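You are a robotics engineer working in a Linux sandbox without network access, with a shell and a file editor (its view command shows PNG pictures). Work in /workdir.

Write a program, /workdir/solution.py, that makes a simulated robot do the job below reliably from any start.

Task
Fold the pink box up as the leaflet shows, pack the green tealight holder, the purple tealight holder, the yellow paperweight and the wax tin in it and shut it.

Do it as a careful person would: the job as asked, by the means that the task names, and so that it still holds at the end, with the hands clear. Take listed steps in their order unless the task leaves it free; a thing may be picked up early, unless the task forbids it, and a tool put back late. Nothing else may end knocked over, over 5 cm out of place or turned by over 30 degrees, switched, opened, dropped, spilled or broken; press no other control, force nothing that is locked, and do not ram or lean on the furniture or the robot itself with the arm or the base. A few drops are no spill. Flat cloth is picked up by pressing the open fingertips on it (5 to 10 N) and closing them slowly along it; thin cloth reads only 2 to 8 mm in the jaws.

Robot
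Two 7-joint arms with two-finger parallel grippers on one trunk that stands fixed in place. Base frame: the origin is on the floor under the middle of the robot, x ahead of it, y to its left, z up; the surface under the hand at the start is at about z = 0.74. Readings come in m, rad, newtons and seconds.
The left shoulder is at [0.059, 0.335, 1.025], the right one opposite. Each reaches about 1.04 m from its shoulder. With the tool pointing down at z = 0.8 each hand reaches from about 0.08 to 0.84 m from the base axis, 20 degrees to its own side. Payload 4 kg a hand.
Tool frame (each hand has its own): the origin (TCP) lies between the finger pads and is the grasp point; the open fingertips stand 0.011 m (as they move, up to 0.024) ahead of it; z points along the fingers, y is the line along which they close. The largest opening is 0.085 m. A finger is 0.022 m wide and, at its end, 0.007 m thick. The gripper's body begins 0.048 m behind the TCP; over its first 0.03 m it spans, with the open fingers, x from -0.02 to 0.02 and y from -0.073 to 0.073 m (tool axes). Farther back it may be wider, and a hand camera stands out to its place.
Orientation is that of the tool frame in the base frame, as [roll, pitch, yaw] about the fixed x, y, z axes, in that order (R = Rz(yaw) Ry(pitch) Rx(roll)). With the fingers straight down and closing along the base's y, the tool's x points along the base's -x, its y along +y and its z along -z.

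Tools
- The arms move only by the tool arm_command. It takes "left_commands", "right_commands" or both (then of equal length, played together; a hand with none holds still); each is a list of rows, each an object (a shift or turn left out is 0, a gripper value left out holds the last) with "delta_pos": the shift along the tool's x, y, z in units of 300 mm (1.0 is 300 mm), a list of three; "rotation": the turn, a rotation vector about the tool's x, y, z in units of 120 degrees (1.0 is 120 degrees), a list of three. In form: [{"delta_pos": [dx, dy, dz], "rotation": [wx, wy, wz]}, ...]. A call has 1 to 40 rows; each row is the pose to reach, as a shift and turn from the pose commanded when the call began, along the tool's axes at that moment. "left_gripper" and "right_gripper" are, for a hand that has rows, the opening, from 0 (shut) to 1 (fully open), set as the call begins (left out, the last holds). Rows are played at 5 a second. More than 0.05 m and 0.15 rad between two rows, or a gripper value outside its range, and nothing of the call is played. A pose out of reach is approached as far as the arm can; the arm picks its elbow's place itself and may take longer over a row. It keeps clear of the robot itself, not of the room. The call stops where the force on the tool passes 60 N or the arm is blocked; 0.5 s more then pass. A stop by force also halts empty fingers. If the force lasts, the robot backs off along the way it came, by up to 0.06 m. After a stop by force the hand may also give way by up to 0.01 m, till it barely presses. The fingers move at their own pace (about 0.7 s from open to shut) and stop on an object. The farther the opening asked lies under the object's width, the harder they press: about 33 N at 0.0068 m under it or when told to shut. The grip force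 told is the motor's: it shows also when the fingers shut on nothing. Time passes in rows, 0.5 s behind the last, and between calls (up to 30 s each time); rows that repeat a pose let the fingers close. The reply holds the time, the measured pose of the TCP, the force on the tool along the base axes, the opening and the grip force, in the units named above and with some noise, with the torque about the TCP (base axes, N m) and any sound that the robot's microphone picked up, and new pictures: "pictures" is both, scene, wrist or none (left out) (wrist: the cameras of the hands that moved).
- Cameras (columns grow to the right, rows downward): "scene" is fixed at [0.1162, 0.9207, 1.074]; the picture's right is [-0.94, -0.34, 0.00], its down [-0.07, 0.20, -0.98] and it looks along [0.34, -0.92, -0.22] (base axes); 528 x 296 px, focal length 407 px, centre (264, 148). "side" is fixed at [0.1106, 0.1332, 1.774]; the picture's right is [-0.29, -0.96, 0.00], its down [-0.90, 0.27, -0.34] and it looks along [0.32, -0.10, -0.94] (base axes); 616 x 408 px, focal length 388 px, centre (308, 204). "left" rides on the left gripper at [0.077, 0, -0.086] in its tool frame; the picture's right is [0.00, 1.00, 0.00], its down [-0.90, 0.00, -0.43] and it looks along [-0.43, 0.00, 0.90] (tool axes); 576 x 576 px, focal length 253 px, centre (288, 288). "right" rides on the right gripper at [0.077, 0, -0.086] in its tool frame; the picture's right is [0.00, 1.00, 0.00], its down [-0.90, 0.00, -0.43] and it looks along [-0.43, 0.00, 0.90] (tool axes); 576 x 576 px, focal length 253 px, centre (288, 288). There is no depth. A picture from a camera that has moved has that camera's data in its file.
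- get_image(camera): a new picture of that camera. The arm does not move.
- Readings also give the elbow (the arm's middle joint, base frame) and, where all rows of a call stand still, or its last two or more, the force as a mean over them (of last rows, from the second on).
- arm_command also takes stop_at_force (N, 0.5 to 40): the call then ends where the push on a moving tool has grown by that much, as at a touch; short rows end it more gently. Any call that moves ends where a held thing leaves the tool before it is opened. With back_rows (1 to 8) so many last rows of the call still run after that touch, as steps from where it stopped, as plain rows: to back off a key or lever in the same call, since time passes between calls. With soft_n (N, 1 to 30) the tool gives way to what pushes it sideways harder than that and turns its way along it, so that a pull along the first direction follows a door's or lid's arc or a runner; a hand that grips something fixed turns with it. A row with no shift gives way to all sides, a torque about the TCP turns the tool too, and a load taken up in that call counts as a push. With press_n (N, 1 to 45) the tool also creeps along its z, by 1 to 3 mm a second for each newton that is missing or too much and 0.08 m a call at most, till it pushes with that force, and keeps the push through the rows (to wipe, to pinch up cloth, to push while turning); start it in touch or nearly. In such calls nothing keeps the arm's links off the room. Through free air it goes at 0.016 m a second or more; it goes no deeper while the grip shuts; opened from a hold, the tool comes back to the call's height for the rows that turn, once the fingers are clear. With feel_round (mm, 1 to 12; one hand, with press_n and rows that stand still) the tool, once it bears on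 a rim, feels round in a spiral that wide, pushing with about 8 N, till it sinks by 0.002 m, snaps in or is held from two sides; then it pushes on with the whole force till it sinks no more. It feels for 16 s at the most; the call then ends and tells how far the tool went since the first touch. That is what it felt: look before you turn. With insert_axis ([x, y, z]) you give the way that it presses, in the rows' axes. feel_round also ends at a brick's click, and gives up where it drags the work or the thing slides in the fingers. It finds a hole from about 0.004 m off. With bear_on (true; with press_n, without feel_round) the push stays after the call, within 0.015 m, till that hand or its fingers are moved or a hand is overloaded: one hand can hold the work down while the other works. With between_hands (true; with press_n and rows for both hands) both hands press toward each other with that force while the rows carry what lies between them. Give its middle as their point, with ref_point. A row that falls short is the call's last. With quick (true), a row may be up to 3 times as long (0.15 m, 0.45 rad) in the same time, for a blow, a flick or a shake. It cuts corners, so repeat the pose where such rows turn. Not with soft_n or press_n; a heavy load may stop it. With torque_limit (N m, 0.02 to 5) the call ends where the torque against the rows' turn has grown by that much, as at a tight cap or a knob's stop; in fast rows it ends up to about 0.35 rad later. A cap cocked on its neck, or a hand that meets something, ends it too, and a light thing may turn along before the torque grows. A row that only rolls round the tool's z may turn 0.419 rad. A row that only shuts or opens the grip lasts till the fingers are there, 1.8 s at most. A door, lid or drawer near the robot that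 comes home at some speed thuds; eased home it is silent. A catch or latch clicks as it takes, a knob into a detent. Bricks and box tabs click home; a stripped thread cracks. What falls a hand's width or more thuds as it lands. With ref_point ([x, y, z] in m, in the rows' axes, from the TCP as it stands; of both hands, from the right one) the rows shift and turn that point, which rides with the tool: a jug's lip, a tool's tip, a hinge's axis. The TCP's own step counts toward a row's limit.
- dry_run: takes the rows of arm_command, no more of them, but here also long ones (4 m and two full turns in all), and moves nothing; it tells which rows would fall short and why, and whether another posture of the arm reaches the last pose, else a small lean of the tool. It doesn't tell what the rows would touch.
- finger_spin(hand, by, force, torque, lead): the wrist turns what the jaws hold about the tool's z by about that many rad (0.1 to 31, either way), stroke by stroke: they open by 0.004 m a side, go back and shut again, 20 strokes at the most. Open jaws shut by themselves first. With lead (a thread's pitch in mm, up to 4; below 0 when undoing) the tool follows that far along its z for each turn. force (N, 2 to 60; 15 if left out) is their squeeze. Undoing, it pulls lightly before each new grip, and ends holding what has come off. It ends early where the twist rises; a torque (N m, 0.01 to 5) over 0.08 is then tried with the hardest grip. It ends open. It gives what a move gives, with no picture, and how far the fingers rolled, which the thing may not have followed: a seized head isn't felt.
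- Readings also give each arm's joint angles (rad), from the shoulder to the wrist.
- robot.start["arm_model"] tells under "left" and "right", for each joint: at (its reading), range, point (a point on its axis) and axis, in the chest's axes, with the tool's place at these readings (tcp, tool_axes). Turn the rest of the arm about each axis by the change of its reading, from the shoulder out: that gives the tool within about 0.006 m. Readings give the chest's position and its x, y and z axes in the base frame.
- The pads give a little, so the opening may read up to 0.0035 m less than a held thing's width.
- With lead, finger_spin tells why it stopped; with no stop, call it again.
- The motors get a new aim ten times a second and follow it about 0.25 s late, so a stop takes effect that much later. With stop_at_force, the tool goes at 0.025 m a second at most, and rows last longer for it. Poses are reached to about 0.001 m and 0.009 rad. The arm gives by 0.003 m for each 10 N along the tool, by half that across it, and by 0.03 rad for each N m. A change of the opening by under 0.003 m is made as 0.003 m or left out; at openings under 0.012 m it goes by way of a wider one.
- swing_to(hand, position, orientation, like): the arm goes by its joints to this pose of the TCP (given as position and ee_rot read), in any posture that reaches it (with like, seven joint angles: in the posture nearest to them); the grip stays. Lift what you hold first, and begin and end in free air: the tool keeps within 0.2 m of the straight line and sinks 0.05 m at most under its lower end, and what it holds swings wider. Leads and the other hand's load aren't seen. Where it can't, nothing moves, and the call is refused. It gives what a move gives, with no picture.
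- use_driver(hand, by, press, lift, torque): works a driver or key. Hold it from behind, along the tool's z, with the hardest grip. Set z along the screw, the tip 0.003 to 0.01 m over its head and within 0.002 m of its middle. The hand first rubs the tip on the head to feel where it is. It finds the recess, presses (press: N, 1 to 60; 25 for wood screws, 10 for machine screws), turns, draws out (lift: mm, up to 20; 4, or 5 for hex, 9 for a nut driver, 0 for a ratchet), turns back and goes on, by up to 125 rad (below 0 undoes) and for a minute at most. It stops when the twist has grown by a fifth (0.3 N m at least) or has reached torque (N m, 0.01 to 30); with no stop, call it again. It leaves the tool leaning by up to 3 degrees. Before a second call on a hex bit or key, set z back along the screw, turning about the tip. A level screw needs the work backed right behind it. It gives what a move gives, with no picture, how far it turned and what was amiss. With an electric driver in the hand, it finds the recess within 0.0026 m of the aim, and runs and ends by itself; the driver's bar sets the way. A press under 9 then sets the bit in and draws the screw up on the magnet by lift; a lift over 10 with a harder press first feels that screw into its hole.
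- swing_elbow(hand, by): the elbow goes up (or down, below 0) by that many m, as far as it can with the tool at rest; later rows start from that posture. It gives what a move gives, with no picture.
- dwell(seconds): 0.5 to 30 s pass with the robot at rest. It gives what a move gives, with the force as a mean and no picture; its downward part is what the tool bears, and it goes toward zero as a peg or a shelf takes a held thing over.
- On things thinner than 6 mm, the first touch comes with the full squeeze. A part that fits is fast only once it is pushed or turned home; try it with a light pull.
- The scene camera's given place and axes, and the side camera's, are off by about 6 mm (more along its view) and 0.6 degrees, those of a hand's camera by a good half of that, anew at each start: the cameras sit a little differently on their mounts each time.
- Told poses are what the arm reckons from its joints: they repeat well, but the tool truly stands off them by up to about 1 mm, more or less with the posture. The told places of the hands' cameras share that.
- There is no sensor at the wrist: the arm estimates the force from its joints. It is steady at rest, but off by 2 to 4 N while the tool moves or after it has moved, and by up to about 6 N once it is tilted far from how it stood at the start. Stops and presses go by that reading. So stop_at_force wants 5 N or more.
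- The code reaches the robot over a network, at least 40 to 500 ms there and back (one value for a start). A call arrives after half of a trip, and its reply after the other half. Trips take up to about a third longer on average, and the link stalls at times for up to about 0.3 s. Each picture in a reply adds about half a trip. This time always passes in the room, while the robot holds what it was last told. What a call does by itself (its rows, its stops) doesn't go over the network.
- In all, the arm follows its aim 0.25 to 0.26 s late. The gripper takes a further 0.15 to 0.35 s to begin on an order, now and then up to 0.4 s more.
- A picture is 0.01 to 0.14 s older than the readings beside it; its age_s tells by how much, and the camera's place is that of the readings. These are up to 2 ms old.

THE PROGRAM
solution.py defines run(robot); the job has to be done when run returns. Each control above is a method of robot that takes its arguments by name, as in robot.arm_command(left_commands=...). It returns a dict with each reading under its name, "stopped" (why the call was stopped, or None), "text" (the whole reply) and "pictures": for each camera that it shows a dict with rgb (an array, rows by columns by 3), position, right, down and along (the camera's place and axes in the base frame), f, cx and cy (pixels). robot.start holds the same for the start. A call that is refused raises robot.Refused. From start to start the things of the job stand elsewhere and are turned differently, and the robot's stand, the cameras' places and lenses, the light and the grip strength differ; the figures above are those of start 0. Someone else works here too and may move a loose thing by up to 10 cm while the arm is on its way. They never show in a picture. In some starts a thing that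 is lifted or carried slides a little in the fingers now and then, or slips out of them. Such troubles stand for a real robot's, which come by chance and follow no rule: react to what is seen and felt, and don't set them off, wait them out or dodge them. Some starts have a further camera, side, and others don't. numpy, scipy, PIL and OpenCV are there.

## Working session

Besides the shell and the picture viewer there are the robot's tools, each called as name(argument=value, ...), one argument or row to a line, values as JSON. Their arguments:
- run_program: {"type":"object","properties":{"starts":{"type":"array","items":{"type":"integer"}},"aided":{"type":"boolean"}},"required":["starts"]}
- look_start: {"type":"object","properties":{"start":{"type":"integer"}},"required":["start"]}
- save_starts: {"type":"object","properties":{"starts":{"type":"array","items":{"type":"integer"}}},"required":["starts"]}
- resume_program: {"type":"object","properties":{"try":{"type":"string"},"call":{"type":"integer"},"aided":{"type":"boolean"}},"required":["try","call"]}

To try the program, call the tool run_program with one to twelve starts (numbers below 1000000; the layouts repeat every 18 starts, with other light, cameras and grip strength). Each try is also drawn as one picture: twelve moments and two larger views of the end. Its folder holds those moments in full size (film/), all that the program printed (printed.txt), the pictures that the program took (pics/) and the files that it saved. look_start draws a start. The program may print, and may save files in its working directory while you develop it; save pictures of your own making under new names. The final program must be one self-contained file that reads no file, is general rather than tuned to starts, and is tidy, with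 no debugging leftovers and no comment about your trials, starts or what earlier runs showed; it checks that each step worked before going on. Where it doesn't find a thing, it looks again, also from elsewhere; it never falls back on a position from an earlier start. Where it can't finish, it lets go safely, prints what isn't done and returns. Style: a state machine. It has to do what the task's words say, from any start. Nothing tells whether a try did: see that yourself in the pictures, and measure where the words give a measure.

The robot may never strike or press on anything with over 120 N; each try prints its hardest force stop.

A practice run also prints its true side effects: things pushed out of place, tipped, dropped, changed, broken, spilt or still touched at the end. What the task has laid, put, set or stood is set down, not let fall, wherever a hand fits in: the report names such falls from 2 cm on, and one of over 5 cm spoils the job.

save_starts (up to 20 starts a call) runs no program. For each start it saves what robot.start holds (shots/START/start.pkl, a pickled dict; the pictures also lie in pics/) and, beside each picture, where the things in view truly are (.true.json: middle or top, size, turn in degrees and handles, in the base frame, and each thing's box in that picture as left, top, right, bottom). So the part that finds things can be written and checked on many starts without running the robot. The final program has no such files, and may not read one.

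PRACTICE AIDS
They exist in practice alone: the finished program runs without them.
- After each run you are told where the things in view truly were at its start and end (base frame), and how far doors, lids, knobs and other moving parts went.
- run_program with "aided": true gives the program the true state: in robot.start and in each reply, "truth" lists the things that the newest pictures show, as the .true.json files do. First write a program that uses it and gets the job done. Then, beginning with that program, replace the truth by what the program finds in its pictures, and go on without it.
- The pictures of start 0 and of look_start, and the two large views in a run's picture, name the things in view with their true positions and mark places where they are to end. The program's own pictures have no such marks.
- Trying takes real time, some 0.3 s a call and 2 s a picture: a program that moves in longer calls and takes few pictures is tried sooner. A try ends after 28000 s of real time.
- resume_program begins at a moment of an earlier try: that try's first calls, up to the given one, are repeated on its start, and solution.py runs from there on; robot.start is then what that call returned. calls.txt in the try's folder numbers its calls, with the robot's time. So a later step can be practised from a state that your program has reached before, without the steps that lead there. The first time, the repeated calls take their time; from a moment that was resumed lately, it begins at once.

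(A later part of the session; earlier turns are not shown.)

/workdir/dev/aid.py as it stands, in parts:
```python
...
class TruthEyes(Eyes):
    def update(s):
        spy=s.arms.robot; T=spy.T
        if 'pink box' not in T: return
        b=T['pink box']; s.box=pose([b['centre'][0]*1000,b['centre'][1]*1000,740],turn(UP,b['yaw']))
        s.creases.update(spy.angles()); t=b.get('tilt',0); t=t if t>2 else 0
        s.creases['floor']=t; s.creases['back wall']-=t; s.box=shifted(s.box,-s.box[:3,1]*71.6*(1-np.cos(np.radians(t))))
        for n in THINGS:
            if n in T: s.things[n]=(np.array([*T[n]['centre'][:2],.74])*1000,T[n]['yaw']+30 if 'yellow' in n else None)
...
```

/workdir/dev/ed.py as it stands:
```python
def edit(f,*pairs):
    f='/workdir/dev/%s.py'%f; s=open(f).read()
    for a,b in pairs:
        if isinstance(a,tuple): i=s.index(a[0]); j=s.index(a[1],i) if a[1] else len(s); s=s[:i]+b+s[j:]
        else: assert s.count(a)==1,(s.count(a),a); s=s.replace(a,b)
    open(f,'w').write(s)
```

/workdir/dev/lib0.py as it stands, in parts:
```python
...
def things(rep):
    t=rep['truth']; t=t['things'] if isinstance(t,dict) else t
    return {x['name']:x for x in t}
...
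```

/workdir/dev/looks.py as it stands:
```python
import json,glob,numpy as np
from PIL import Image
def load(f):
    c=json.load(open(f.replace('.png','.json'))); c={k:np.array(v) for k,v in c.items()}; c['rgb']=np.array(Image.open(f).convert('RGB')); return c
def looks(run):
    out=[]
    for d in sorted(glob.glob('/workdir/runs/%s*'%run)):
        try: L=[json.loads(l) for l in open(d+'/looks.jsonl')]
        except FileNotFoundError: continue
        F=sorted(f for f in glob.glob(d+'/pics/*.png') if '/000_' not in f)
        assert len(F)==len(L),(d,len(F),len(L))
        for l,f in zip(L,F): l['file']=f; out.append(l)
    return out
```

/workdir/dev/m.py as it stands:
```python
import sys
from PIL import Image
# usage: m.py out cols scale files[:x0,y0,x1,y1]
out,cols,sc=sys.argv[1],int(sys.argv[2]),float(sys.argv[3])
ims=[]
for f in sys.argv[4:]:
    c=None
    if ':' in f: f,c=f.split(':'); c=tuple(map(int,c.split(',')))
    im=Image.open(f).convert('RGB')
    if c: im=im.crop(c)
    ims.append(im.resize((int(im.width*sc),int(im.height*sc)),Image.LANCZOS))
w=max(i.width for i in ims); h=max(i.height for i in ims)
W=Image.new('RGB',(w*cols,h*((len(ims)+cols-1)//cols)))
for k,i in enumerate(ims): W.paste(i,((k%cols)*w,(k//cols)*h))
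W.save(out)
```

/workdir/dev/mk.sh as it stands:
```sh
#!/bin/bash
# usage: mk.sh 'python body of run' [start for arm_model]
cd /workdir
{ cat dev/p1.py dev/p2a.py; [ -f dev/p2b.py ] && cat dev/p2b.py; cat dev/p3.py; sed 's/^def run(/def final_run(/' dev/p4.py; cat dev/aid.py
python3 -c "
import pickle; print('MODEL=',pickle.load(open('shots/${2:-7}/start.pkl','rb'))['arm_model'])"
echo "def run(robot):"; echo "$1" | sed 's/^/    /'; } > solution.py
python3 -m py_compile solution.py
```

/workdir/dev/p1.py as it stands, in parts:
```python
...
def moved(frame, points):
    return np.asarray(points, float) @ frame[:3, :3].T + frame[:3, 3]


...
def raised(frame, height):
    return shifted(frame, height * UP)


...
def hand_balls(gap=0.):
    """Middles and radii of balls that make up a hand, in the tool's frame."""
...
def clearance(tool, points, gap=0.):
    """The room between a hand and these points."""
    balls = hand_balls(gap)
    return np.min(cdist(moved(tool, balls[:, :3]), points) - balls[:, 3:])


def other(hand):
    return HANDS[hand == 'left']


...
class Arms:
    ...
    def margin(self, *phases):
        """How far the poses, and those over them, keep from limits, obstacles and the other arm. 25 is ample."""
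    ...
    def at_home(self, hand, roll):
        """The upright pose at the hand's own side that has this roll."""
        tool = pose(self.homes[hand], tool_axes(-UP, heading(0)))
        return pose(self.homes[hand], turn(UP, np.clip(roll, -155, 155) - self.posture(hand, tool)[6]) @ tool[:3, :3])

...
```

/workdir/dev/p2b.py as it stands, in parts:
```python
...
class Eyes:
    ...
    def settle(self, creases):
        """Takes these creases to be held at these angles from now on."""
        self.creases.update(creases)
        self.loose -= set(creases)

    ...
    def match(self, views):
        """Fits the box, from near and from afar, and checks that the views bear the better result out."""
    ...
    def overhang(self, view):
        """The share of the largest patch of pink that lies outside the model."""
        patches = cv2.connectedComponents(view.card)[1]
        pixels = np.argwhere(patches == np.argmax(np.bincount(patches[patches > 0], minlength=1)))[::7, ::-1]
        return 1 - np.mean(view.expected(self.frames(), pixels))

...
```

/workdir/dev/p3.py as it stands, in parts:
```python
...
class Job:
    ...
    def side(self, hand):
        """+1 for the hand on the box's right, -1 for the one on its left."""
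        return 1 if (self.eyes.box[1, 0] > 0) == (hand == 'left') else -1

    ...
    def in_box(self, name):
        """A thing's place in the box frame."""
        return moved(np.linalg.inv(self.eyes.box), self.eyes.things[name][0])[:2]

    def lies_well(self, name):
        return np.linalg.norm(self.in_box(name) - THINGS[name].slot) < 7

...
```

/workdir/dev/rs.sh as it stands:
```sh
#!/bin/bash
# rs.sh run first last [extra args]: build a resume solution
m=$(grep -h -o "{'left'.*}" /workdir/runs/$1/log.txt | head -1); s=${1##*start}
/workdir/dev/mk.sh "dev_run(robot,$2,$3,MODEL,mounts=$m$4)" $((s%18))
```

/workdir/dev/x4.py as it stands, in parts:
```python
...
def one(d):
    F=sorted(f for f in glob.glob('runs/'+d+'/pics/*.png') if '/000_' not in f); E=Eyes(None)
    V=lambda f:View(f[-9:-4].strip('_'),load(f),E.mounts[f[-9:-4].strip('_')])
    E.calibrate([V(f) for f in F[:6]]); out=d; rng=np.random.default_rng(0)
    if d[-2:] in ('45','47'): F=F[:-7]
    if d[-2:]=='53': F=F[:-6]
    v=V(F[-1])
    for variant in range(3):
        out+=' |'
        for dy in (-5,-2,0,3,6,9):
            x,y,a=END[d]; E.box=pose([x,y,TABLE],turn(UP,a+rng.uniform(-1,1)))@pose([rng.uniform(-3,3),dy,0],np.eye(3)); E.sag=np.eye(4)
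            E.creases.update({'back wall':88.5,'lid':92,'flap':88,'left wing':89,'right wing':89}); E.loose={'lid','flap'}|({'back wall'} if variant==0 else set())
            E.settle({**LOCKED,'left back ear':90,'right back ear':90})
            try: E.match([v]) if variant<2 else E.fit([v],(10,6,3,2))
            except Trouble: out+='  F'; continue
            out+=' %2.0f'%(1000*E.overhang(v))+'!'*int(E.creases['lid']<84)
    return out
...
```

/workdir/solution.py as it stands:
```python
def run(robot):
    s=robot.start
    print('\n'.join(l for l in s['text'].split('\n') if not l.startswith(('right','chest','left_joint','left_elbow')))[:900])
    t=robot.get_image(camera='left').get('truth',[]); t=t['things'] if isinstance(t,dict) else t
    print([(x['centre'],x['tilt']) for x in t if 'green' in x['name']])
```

resume_program(
  try="059_start40",
  call=320,
  aided=true,
)

```text
start 40: the program ran to its end; ended at 711 s after 1 calls; force stops 0; side effects: green tealight holder was let fall 2 cm into its place; picture: runs/060_start40/film.png
truly, at the start (base frame, m): pink box middle [0.522, -0.041, 0.741], turned -92.0 degrees; green tealight holder middle [0.361, 0.232, 0.751], turned 54.0 degrees; pink box inside top [0.523, -0.041, 0.743], turned -92.0 degrees; purple tealight holder middle [0.314, 0.109, 0.751], turned 137.0 degrees; yellow paperweight middle [0.422, -0.221, 0.749], turned 98.0 degrees; wax tin middle [0.505, 0.168, 0.749], turned -121.0 degrees; pink box right side middle [0.517, -0.152, 0.741], turned to 0.0 degrees (shut 90.0, open 0.0); pink box right front ear middle [0.419, -0.147, 0.741], turned to -0.0 degrees (shut 90.0, open 0.0); pink box right back ear middle [0.612, -0.156, 0.741], turned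 to 0.0 degrees (shut 90.0, open 0.0); pink box front wall middle [0.425, -0.036, 0.741], turned to -0.0 degrees (shut 90.0, open 0.0); pink box back wall middle [0.618, -0.045, 0.741], turned to -0.0 degrees (shut 90.0, open 0.0); pink box wall top middle [0.398, -0.035, 0.741], turned to -0.0 degrees (shut 90.0, open 0.0); folded teal t-shirt middle [0.446, -0.445, 0.771], turned -89.0 degrees; pink box right lid wing middle [0.707, -0.149, 0.741], turned to 0.0 degrees (shut 90.0, open 0.0); pink box inner wall middle [0.37, -0.034, 0.741], turned to 0.0 degrees (shut 90.0, open 0.0); folded teal t-shirt middle [0.449, -0.44, 0.75], turned -91.0 degrees
truly, at the end (base frame, m): pink box middle [0.374, -0.03, 0.741], turned -92.0 degrees; green tealight holder middle [0.36, 0.225, 0.751], turned 49.0 degrees; pink box inside top [0.376, -0.03, 0.743], turned -92.0 degrees; purple tealight holder middle [0.314, 0.109, 0.751], turned 137.0 degrees; yellow paperweight middle [0.422, -0.221, 0.749], turned 98.0 degrees; wax tin middle [0.505, 0.168, 0.749], turned -121.0 degrees; pink box left side middle [0.378, 0.057, 0.766], turned to 89.1 degrees (shut 90.0, open 0.0); pink box left front ear middle [0.308, 0.03, 0.766], turned to 89.6 degrees (shut 90.0, open 0.0); pink box left back ear middle [0.446, 0.026, 0.766], turned to 86.9 degrees (shut 90.0, open 0.0); pink box wall top middle [0.306, -0.027, 0.791], turned to 87.8 degrees (shut 90.0, open 0.0); pink box inner wall middle [0.31, -0.027, 0.767], turned to 91.3 degrees (shut 90.0, open 0.0); pink box front wall middle [0.302, -0.027, 0.766], turned to 89.4 degrees (shut 90.0, open 0.0); pink box left lid wing middle [0.538, 0.045, 0.822], turned to 89.5 degrees (shut 90.0, open 0.0); folded teal t-shirt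 middle [0.446, -0.445, 0.771], turned -89.0 degrees; pink box right lid wing middle [0.531, -0.119, 0.822], turned to 88.7 degrees (shut 90.0, open 0.0); folded teal t-shirt middle [0.449, -0.44, 0.75], turned -91.0 degrees
truly, parts that move: pink box right side turns from 90 (shut) to 0 (open) degrees: 0 at the start, 0 to 135.6 on the way, 89.1 at the end; pink box right front ear turns from 90 (shut) to 0 (open) degrees: -0 at the start, -2.1 to 161.1 on the way, 89.6 at the end; pink box right back ear turns from 90 (shut) to 0 (open) degrees: 0 at the start, -2.1 to 163.1 on the way, 94 at the end; pink box front wall turns from 90 (shut) to 0 (open) degrees: -0 at the start, -0.1 to 90.6 on the way, 89.4 at the end; pink box back wall turns from 90 (shut) to 0 (open) degrees: -0 at the start, -1.7 to 89 on the way, 33.3 at the end; pink box wall top turns from 90 (shut) to 0 (open) degrees: -0 at the start, -0 to 90.1 on the way, 87.8 at the end; pink box right lid wing turns from 90 (shut) to 0 (open) degrees: 0 at the start, 0 to 170.3 on the way, 88.7 at the end; pink box inner wall turns from 90 (shut) to 0 (open) degrees: 0 at the start, 0 to 136.6 on the way, 91.3 at the end
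t: 710.9
left_position: [0.3589, 0.1883, 0.8031]
left_ee_rot: [-3.133, 0.0, -0.002]
left_force: [0.1, 1.0, -1.8]
left_ft_torque: [-0.21, -0.11, 0.01]
left_opening: 0.0408
left_finger_force: 0.0
left joints allow a turn about the tool's z of: [4.887, -3.84]
stopped in row 6 (left hand): the held thing left the tool; the commanded pose is now the measured one
[([0.36, 0.225, 0.751], 0)]
```

```bash
cd /workdir && python3 - <<'E'
s=open('dev/x4.py').read()
s=s.replace("range(3):","(88,89,90):").replace("'back wall':88.5,'lid':92","'back wall':variant,'lid':181-variant").replace("""E.loose={'lid','flap'}|({'back wall'} if variant==0 else set())""","E.loose=set()").replace("E.match([v]) if variant<2 else E.fit([v],(10,6,3,2))","E.match([v])")
open('dev/x4.py','w').write(s)
E
OMP_NUM_THREADS=1 python3 dev/x4.py; grep -n "== 1[15] done" -B3 runs/055_start4/log.txt | grep "#" | cut -c1-60
```

```text
059_start50 |  5  5  5  5  5  5 |  5  5  5  5  5  5 |  6  6  6  6  6  6
059_start52 |  3  4  3  4  3  4 |  2  4  5  5  5  5 |  4  5  4  5  4  4
059_start53 |  3  3  3  3  3  3 |  3  3  3  3  3  3 |  3  3  3  3  3  3
059_start36 |  4  4  4  4  4  4 |  4  4  3  3  4  4 |  4  4  4  3  4  3
059_start37 |  2  2  2  2  2  2 |  4  4  4  4  4  4 |  8  8  7  8  8  8
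059_start40 |  5  5  5  5  5  5 |  5  5  5  5  5  5 |  5  5  5  6  7  5
056_start38 |  1  1  1  2  1  1 |  2  2  2  2  3  2 |  1  1  1  2  1  1
056_start39 |  3  3  4  3  3  3 |  4  4  4  4  4  4 |  4  4  4  4  4  4
056_start42 |  5  5  5  5  5  5 |  6  5  5  5  5  5 |  6  6  6  6  6  6
056_start43 |  3  3  3  3  3  3 |  4  3  3  3  3  3 |  4  4  4  4  4  4
056_start44 |  3  3  3  3  3  3 |  3  3  3  3  3  3 |  3  3  3  4  3  3
058_start45 |  6  5  6  6  5  5 |  5  5  5  5  5  5 |  5  6  6  6  5  5
058_start46 |  4  4  4  4  4  4 |  3  3  3  3  3  3 |  3  3  3  3  3  3
058_start47 |  1  2  2  2  2  2 |  2  2  2  1  2  2 |  9  8  2  9 10  5
058_start48 |  5  5  4  5 87 87 |  6  6  6  6 85 85 |  7  7  8  7 83 83
058_start49 |  3  4  3  4  4  4 |  3  3  3  3  3  3 |  3  3  2  3  3  3
698-#331 t=828 go_home:335<retreat:931<set_down:1362 | l8 [-
852-#406 t=976 go_home:335<retreat:931<pack:1413 | l10 [-266
```

```bash
cd /workdir && python3 - <<'E'
import sys; sys.path.insert(0,'dev')
from ed import edit
edit('p3',("""        eyes.creases.update({'back wall': 89, 'lid': 92, 'flap': 88})
        eyes.loose.add('back wall')
""","""        eyes.settle({'back wall': 88, 'lid': 93, 'flap': 88})
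"""),
("eyes.overhang(view) > .02 or eyes.creases['lid'] < 84:","eyes.overhang(view) > .02:"),
("""        self.bent = []

    # ---""","""        self.bent = []
        self.packed = set()

    # ---"""),
("""        if self.lies_well(name):
            return
        hand, tool""","""        if name in self.packed and self.lies_well(name):
            return
        self.packed.discard(name)
        hand, tool"""),
("""step=3, rest=1)
        except Trouble:""","""step=3, rest=1)
            self.packed.add(name)
        except Trouble:"""))
edit('p4',("TRIES = 4","TRIES = 6"))
E
dev/rs.sh 055_start4 12 16 ",tries=3"; sed -n 404,409p runs/055_start4/calls.txt
```

```text
404 971.5 s get_image
405 972.9 s arm_command
406 975.9 s arm_command
407 978.8 s swing_to
408 981.9 s arm_command
409 982.2 s get_image
```

resume_program(
  try="055_start4",
  call=406,
  aided=true,
)

```text
start 4: the program ran to its end; ended at 1269 s after 115 calls; force stops 0; side effects: none; picture: runs/061_start4/film.png
truly, at the start (base frame, m): pink box middle [0.522, -0.041, 0.741], turned -92.0 degrees; green tealight holder middle [0.361, 0.232, 0.751], turned 54.0 degrees; pink box inside top [0.523, -0.041, 0.743], turned -92.0 degrees; purple tealight holder middle [0.314, 0.109, 0.751], turned 137.0 degrees; yellow paperweight middle [0.422, -0.221, 0.749], turned 98.0 degrees; wax tin middle [0.505, 0.168, 0.749], turned -121.0 degrees; pink box right front ear middle [0.419, -0.147, 0.741], turned to -0.0 degrees (shut 90.0, open 0.0); pink box right side middle [0.517, -0.152, 0.741], turned to 0.0 degrees (shut 90.0, open 0.0); pink box front wall middle [0.425, -0.036, 0.741], turned to -0.0 degrees (shut 90.0, open 0.0); pink box wall top middle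 [0.398, -0.035, 0.741], turned to -0.0 degrees (shut 90.0, open 0.0); pink box inner wall middle [0.37, -0.034, 0.741], turned to 0.0 degrees (shut 90.0, open 0.0); pink box right back ear middle [0.612, -0.156, 0.741], turned to 0.0 degrees (shut 90.0, open 0.0); pink box left front ear middle [0.429, 0.075, 0.741], turned to -0.0 degrees (shut 90.0, open 0.0); pink box back wall middle [0.618, -0.045, 0.741], turned to -0.0 degrees (shut 90.0, open 0.0); pink box left side middle [0.526, 0.07, 0.741], turned to 0.0 degrees (shut 90.0, open 0.0); pink box right lid wing middle [0.707, -0.149, 0.741], turned to 0.0 degrees (shut 90.0, open 0.0)
truly, at the end (base frame, m): pink box middle [0.396, -0.091, 0.741], turned -92.0 degrees; green tealight holder middle [0.424, -0.127, 0.754], turned 95.0 degrees; pink box inside top [0.398, -0.091, 0.743], turned -92.0 degrees; purple tealight holder middle [0.372, -0.124, 0.754], turned 149.0 degrees; yellow paperweight middle [0.38, -0.032, 0.752], turned 126.0 degrees; wax tin middle [0.424, -0.068, 0.752], turned -135.0 degrees; folded teal t-shirt middle [0.446, -0.445, 0.771], turned -89.0 degrees; folded teal t-shirt middle [0.449, -0.44, 0.75], turned -91.0 degrees; pink box right lid wing middle [0.554, -0.178, 0.822], turned to 90.5 degrees (shut 90.0, open 0.0); pink box right side middle [0.394, -0.178, 0.766], turned to 89.0 degrees (shut 90.0, open 0.0); pink box right back ear middle [0.464, -0.153, 0.766], turned to 86.3 degrees (shut 90.0, open 0.0); pink box left side middle [0.399, -0.004, 0.766], turned to 88.9 degrees (shut 90.0, open 0.0); pink box right front ear middle [0.326, -0.147, 0.767], turned to 89.6 degrees (shut 90.0, open 0.0); pink box left lid wing middle [0.559, -0.015, 0.822], turned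 to 90.8 degrees (shut 90.0, open 0.0); pink box left back ear middle [0.467, -0.034, 0.767], turned to 89.1 degrees (shut 90.0, open 0.0); pink box wall top middle [0.328, -0.089, 0.791], turned to 85.9 degrees (shut 90.0, open 0.0)
truly, parts that move: pink box right front ear turns from 90 (shut) to 0 (open) degrees: -0 at the start, -2 to 163.6 on the way, 89.6 at the end; pink box right side turns from 90 (shut) to 0 (open) degrees: 0 at the start, 0 to 135.6 on the way, 89 at the end; pink box front wall turns from 90 (shut) to 0 (open) degrees: -0 at the start, -0.1 to 90.6 on the way, 89.4 at the end; pink box wall top turns from 90 (shut) to 0 (open) degrees: -0 at the start, -0 to 89.1 on the way, 85.9 at the end; pink box inner wall turns from 90 (shut) to 0 (open) degrees: 0 at the start, 0 to 138 on the way, 93.3 at the end; pink box right back ear turns from 90 (shut) to 0 (open) degrees: 0 at the start, -2 to 161.1 on the way, 86.3 at the end; pink box left front ear turns from 90 (shut) to 0 (open) degrees: -0 at the start, -1.7 to 164.2 on the way, 89.6 at the end; pink box back wall turns from 90 (shut) to 0 (open) degrees: -0 at the start, -1.9 to 89.7 on the way, 33.7 at the end
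12#32 13#51 14 #61 TROUBLE Ls=89 Rs=89 LF=90 RF=90 LB=89 RB=86 fw=89 top=86 in=93 bw=34 flap=54 Lw=91 Rw=90 [0.385, -0.029, 0.741] -93.0 0 
Could not pack the yellow paperweight: the yellow paperweight is not between the fingers.
stock#77 14 #86 TROUBLE Ls=89 Rs=89 LF=90 RF=90 LB=89 RB=86 fw=89 top=86 in=93 bw=34 flap=54 Lw=91 Rw=90 [0.39, -0.061, 0.741] -93.0 0 
Could not pack the yellow paperweight: the yellow paperweight is not between the fingers.
stock#102 14 #111 TROUBLE Ls=89 Rs=89 LF=90 RF=90 LB=89 RB=86 fw=89 top=86 in=93 bw=34 flap=54 Lw=91 Rw=90 [0.396, -0.091, 0.741] -92.0 0 
Could not pack the yellow paperweight: the yellow paperweight is not between the fingers.
Not done: pack the yellow paperweight; pack the wax tin; shut the lid.
Ls=89 Rs=89 LF=90 RF=90 LB=89 RB=86 fw=89 top=86 in=93 bw=34 flap=54 Lw=91 Rw=90 [0.396, -0.091, 0.741] -92.0 0 [('gre', [65.0, 36.0, 14.0], 0), ('pur', [64.0, -17.0, 14.0], 0), ('yel', [-28.0, -13.0, 12.0], 0), ('wax', [6.0, 33.0, 12.0], 0)]
```

```bash
cd /workdir && awk '/== 13 done/{f=1} /stock/{if(f)n++} n<1&&f' runs/061_start4/log.txt | sed 's/ q\[[^]]*\]//g; s/<g:.*run:[0-9]*//; s/Ls=.*Rw=[0-9]*//' | paste -sd' ' | sed 's/ #/\n#/g' | tr -s ' ' | cut -c1-230 | head -14; awk '/== 14 TROUBLE/{n++} n==1' runs/061_start4/log.txt | sed 's/ q\[[^]]*\]//g; s/<g:.*run:[0-9]*//; s/Ls=.*Rw=[0-9]*//' | paste -sd' ' | sed 's/ #/\n#/g' | tr -s ' ' | cut -c1-200 | head -8; ls runs/061_start4/pics/*.png | xargs -n1 basename | tr '\n' ' '
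```

```text
 == 13 done
#52 t=1111 swing_to left [0.385, -0.029, 0.741] -93.0 0
#53 t=1114 circle:392<travel:380<reach_for:1468 | l10 [-34.4 -21.5 78.5] F[ 0 -1 1] g66.6 [0.385, -0.029, 0.741] -93.0 0
#54 pic left [0.385, -0.029, 0.741] -93.0 0 V find yel [ 2.7 -1.1]
#55 t=1116 reach_for:1474<pack:1393<<lambda>:1581 | l2 [-34.2 -19.1 31.9] F[0 0 1] g66.6 [0.385, -0.029, 0.741] -93.0 0
#56 t=1117 pack:1394<<lambda>:1581<g:1705 | l2 [-35.7 -14. 18.1] F[-5 1 15] g70.4 [0.385, -0.029, 0.741] -93.0 0
#57 t=1121 pack:1395<<lambda>:1581<g:1705 | l6 [-32.6 -17.6 7.9] F[-2 -2 2] g44.8 [0.385, -0.029, 0.741] -93.0 0 ! stopped in row 6 (left hand): the held thing left the tool; the commanded pose is now the measured one
#58 t=1122 pack:1395<<lambda>:1581<g:1705 | l1 [-32.7 -17.3 7.5] F[ 0 -2 4] g44.8 [0.385, -0.029, 0.741] -93.0 0
#59 t=1124 carry:1399<pack:1407<<lambda>:1581 | l3 [-34.3 -18.2 69.3] F[ 1 -1 -2] g40.0 [0.385, -0.029, 0.741] -93.0 0
#60 t=1125 pack:1421<<lambda>:1581<g:1705 | l1 [-35.5 -17.4 68.6] F[ 1 -1 -1] g40.3 [0.385, -0.029, 0.741] -93.0 0
#61 t=1127 grip:323<pack:1422<<lambda>:1581 | l4 [-35.5 -17.7 70.5] F[ 1 -1 -1] g53.1 [0.385, -0.029, 0.741] -93.0 0 == 14 TROUBLE the yellow paperweight is not between the fingers
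#62 t=1129 lift:327<withdraw:999<final_run:1597 | l4 [-35.6 -17.4 231.1] F[ 0 -1 0] g53.1 [0.385, -0.029, 0.741] -93.0 0
#63 t=1131 go_home:335<withdraw:999<final_run:1597 | l6 [-266.3 20.9 194. ] F[1 0 1] g53.1 [0.385, -0.029, 0.741] -93.0 0
#64 t=1132 lift:327<withdraw:999<final_run:1597 | r1 [262.2 47.3 230.8] F[ 0 -3 -1] g57.0 [0.385, -0.029, 0.741] -93.0 0
 == 14 TROUBLE the yellow paperweight is not between the fingers
#62 t=1129 lift:327<withdraw:999<final_run:1597 | l4 [-35.6 -17.4 231.1] F[ 0 -1 0] g53.1 [0.385, -0.029, 0.741] -93.0 0
#63 t=1131 go_home:335<withdraw:999<final_run:1597 | l6 [-266.3 20.9 194. ] F[1 0 1] g53.1 [0.385, -0.029, 0.741] -93.0 0
#64 t=1132 lift:327<withdraw:999<final_run:1597 | r1 [262.2 47.3 230.8] F[ 0 -3 -1] g57.0 [0.385, -0.029, 0.741] -93.0 0
#65 t=1133 go_home:335<withdraw:999<final_run:1597 | r2 [262.4 47.8 195.1] F[ 0 -2 2] g57.0 [0.385, -0.029, 0.741] -93.0 0
#66 t=1148 swing_to left [0.385, -0.029, 0.741] -93.0 0
#67 t=1153 swing_to right [0.385, -0.029, 0.741] -93.0 0
#68 t=1155 overview:960<take_stock:967<g:1705 | l3 [-192.7 75.1 235.8] F[-1 0 1] g0.0 | r3 [127. 91.3 235.7] F[ 1 -3 2] g0.0 [0.385, -0.029, 0.741] -93.0 0
464_left.png 465_right.png 470_left.png 471_right.png 476_right.png 483_right.png 490_right.png 495_right.png 503_right.png 510_right.png 515_left.png 531_left.png 532_right.png 536_left.png 537_right.png 542_left.png 557_left.png 558_right.png 562_left.png 563_right.png 568_left.png 
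```

```bash
cd /workdir && P=runs/061_start4/pics; python3 dev/m.py dev/a.png 3 1.4 $P/515_left.png:130,110,450,430 $P/542_left.png:130,110,450,430 $P/568_left.png:130,110,450,430; awk '/== 14 TROUBLE/{n++} n==1' runs/061_start4/log.txt | sed 's/ q\[[^]]*\]//g; s/<g:.*run:[0-9]*//; s/Ls=.*Rw=[0-9]*//' | paste -sd' ' | sed 's/ #/\n#/g' | tr -s ' ' | cut -c1-220 | sed -n '13,26p'
```

```text
#73 t=1169 overview:960<take_stock:967<g:1705 | l3 [-230.5 33.6 236.4] F[0 1 0] g0.0 | r3 [169.3 53.1 235.3] F[-1 -1 0] g0.0 [0.385, -0.029, 0.741] -93.0 0
#74 pic left [0.385, -0.029, 0.741] -93.0 0
#75 pic right [0.385, -0.029, 0.741] -93.0 0 V match [-0.1 2. ] 0.2 sup(866, 13) V find gre [-0.5 0.9] V find pur [ 1.4 -7. ] V find yel [0.5 2.3] V find wax [ 0.6 -2.8]
#76 t=1173 lift:327<retreat:939<take_stock:984 | l1 [-230.9 32.2 236.4] F[0 1 0] g0.0 | r1 [168.9 51.2 235.3] F[-1 -1 0] g0.0 [0.385, -0.029, 0.741] -93.0 0
#77 t=1175 go_home:335<retreat:940<take_stock:984 | l4 [-265.7 19.7 190. ] F[ 0 -1 0] g0.0 | r4 [263.2 46.1 190.5] F[-3 -1 2] g0.0 [0.385, -0.029, 0.741] -93.0 0 == stock done
#78 t=1179 swing_to left [0.385, -0.029, 0.741] -93.0 0
#79 t=1182 circle:392<travel:380<reach_for:1468 | l10 [-52.8 -18.6 77.9] F[0 0 0] g65.9 [0.385, -0.029, 0.741] -93.0 0
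#80 pic left [0.385, -0.029, 0.741] -93.0 0 V find yel [ 0.2 -1.5]
#81 t=1184 reach_for:1474<pack:1393<<lambda>:1581 | l2 [-51.6 -17.7 40.8] F[-4 1 12] g71.7 [0.386, -0.039, 0.741] -93.0 0
#82 t=1186 pack:1394<<lambda>:1581<g:1705 | l2 [-48. -16.6 22.3] F[-4 -2 19] g78.4 [0.387, -0.05, 0.741] -93.0 0
#83 t=1192 pack:1395<<lambda>:1581<g:1705 | l6 [-47.8 -16.5 22.3] F[-4 -2 19] g78.4 [0.387, -0.05, 0.741] -93.0 0
#84 t=1194 pack:1418<<lambda>:1581<g:1705 | l1 [-47.8 -16.4 22.3] F[-4 -2 19] g78.4 [0.387, -0.05, 0.741] -93.0 0
#85 t=1195 pack:1421<<lambda>:1581<g:1705 | l1 [-49.3 -15.4 22.7] F[-6 -3 13] g67.5 [0.388, -0.053, 0.741] -93.0 0
#86 t=1198 grip:323<pack:1422<<lambda>:1581 | l4 [-50.2 -15.2 24.5] F[ 0 -2 0] g73.0 [0.39, -0.061, 0.741] -93.0 0
```

View /workdir/dev/a.png

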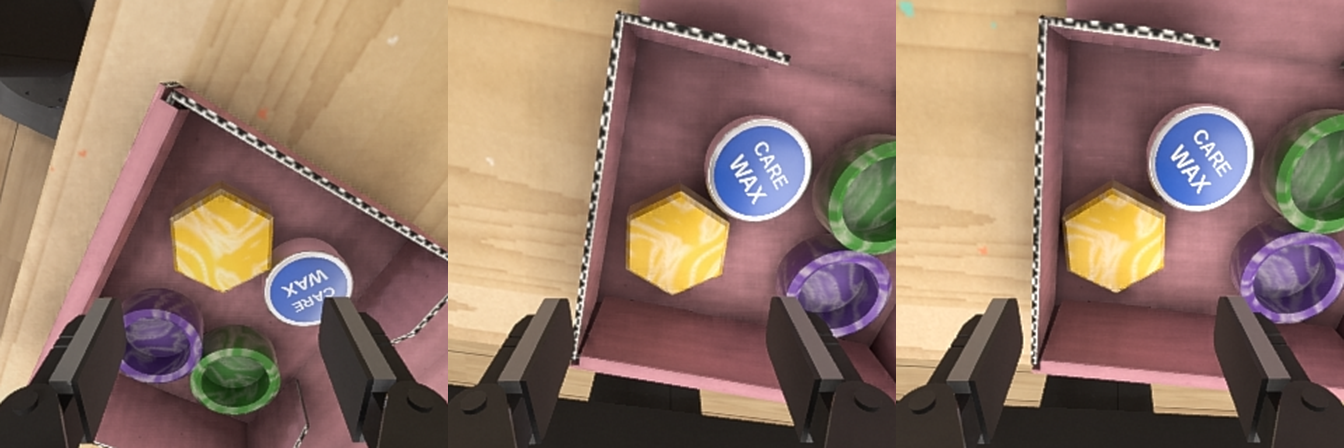

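```bash
cd /workdir && python3 - <<'E'
import sys; sys.path.insert(0,'dev')
from ed import edit
edit('p3',("""    def lies_well(self, name):""","""    def inside(self, name):
        return all(abs(self.in_box(name)) < (SIDE_HINGE, END_HINGE))

    def lies_well(self, name):"""),
("""        x, y = self.in_box(name)
        if abs(x) < SIDE_HINGE and abs(y) < END_HINGE:
            return [raised(tool, 64)]
""","""        if self.inside(name):
            return [raised(tool, 64)]
        x, y = self.in_box(name)
"""),
("""                outside = moved(tool, hand_balls(gap + 20)[:-3, :3] * (1.4, 1.1, 1))
                merits[hand, azimuth, lean, camera] = (
                    min(arms.margin({hand: way, other(hand): [arms.at_home(other(hand), 0)]}),
                        clearance(tool, obstacles, gap), 15)
                    - 30 * eyes.clutter(outside) - lean / 2 - max(-self.side(hand) * self.in_box(name)[0], 0) / 15
""","""                outside = moved(tool, hand_balls(gap + 20)[:-3, :3] * (1.4, 1.1, 1))
                clutter = 0 if self.inside(name) else eyes.clutter(outside)
                merits[hand, azimuth, lean, camera] = (
                    min(arms.margin({hand: way, other(hand): [arms.at_home(other(hand), 0)]}),
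                        clearance(tool, obstacles, gap), 15)
                    - 30 * clutter - lean / 2 - max(-self.side(hand) * self.in_box(name)[0], 0) / 15
"""),
("""        arms, eyes, gap = self.arms, self.eyes, THINGS[name].width + 18
        for _ in range(4):
            place = eyes.things[name][0]
""","""        arms, eyes = self.arms, self.eyes
        for _ in range(4):
            place, gap = eyes.things[name][0], THINGS[name].width + (10 if self.inside(name) else 18)
"""))
E
dev/rs.sh 055_start4 12 16 ",tries=3"
```

```text
(no output)
```

resume_program(
  try="055_start4",
  call=406,
  aided=true,
)

```text
start 4: the program ran to its end; ended at 1246 s after 122 calls; force stops 0; side effects: none; picture: runs/062_start4/film.png
truly, at the start (base frame, m): pink box middle [0.522, -0.041, 0.741], turned -92.0 degrees; green tealight holder middle [0.361, 0.232, 0.751], turned 54.0 degrees; pink box inside top [0.523, -0.041, 0.743], turned -92.0 degrees; purple tealight holder middle [0.314, 0.109, 0.751], turned 137.0 degrees; yellow paperweight middle [0.422, -0.221, 0.749], turned 98.0 degrees; wax tin middle [0.505, 0.168, 0.749], turned -121.0 degrees; pink box right front ear middle [0.419, -0.147, 0.741], turned to -0.0 degrees (shut 90.0, open 0.0); pink box right side middle [0.517, -0.152, 0.741], turned to 0.0 degrees (shut 90.0, open 0.0); pink box front wall middle [0.425, -0.036, 0.741], turned to -0.0 degrees (shut 90.0, open 0.0); pink box wall top middle [0.398, -0.035, 0.741], turned to -0.0 degrees (shut 90.0, open 0.0); pink box inner wall middle [0.37, -0.034, 0.741], turned to 0.0 degrees (shut 90.0, open 0.0); pink box right back ear middle [0.612, -0.156, 0.741], turned to 0.0 degrees (shut 90.0, open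 0.0); pink box left front ear middle [0.429, 0.075, 0.741], turned to -0.0 degrees (shut 90.0, open 0.0); pink box back wall middle [0.618, -0.045, 0.741], turned to -0.0 degrees (shut 90.0, open 0.0); pink box left side middle [0.526, 0.07, 0.741], turned to 0.0 degrees (shut 90.0, open 0.0); pink box right lid wing middle [0.707, -0.149, 0.741], turned to 0.0 degrees (shut 90.0, open 0.0)
truly, at the end (base frame, m): pink box middle [0.376, -0.029, 0.741], turned -93.0 degrees; green tealight holder middle [0.4, -0.061, 0.754], turned 95.0 degrees; pink box inside top [0.377, -0.029, 0.743], turned -93.0 degrees; purple tealight holder middle [0.344, -0.061, 0.754], turned -154.0 degrees; yellow paperweight middle [0.355, 0.007, 0.752], turned 116.0 degrees; wax tin middle [0.408, 0.003, 0.752], turned -156.0 degrees; folded teal t-shirt middle [0.446, -0.445, 0.771], turned -89.0 degrees; folded teal t-shirt middle [0.449, -0.44, 0.75], turned -91.0 degrees; pink box left side middle [0.381, 0.058, 0.766], turned to 89.4 degrees (shut 90.0, open 0.0); pink box left lid wing middle [0.383, 0.053, 0.77], turned to 90.5 degrees (shut 90.0, open 0.0); pink box right side middle [0.371, -0.115, 0.766], turned to 89.3 degrees (shut 90.0, open 0.0); pink box right lid wing middle [0.373, -0.11, 0.77], turned to 90.1 degrees (shut 90.0, open 0.0); pink box right back ear middle [0.44, -0.092, 0.766], turned to 89.7 degrees (shut 90.0, open 0.0); pink box left back ear middle [0.447, 0.027, 0.766], turned to 89.9 degrees (shut 90.0, open 0.0); pink box left front ear middle [0.311, 0.033, 0.766], turned to 89.6 degrees (shut 90.0, open 0.0); pink box lid middle [0.38, -0.029, 0.788], turned to 91.6 degrees (shut 90.0, open 0.0)
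truly, parts that move: pink box right front ear turns from 90 (shut) to 0 (open) degrees: -0 at the start, -0 to 89.6 on the way, 89.6 at the end; pink box right side turns from 90 (shut) to 0 (open) degrees: 0 at the start, 0 to 89.3 on the way, 89.3 at the end; pink box front wall turns from 90 (shut) to 0 (open) degrees: -0 at the start, -0 to 89.4 on the way, 89.4 at the end; pink box wall top turns from 90 (shut) to 0 (open) degrees: -0 at the start, -0 to 86.1 on the way, 85.5 at the end; pink box inner wall turns from 90 (shut) to 0 (open) degrees: 0 at the start, 0 to 93.6 on the way, 93.6 at the end; pink box right back ear turns from 90 (shut) to 0 (open) degrees: 0 at the start, 0 to 90 on the way, 89.7 at the end; pink box left front ear turns from 90 (shut) to 0 (open) degrees: -0 at the start, -0 to 89.6 on the way, 89.6 at the end; pink box back wall turns from 90 (shut) to 0 (open) degrees: -0 at the start, -0 to 90.5 on the way, 90.2 at the end
12#32 13#51 14#69 15#88 16#122 The box is folded, packed and shut.
Ls=89 Rs=89 LF=90 RF=90 LB=90 RB=90 fw=89 top=86 in=94 bw=90 lid=92 flap=89 Lw=90 Rw=90 [0.376, -0.029, 0.741] -93.0 0 [('gre', [33.0, 26.0, 14.0], 0), ('pur', [36.0, -30.0, 14.0], 0), ('yel', [-32.0, -23.0, 12.0], 0), ('wax', [-31.0, 30.0, 12.0], 0)]
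```

```bash
cd /workdir && cat dev/final.sh && bash dev/final.sh && mkdir -p dev/bak16 && cp dev/p*.py solution.py dev/bak16/ && wc solution.py && python3 -c "import ast;ast.parse(open('solution.py').read())"
```

```text
#!/bin/bash
cd /workdir; cat dev/p1.py dev/p2a.py dev/p2b.py dev/p3.py dev/p4.py > solution.py; python3 -m py_compile solution.py; awk 'length>120{print FILENAME": "FNR": "length}' solution.py
 1607  9600 81707 solution.py
```

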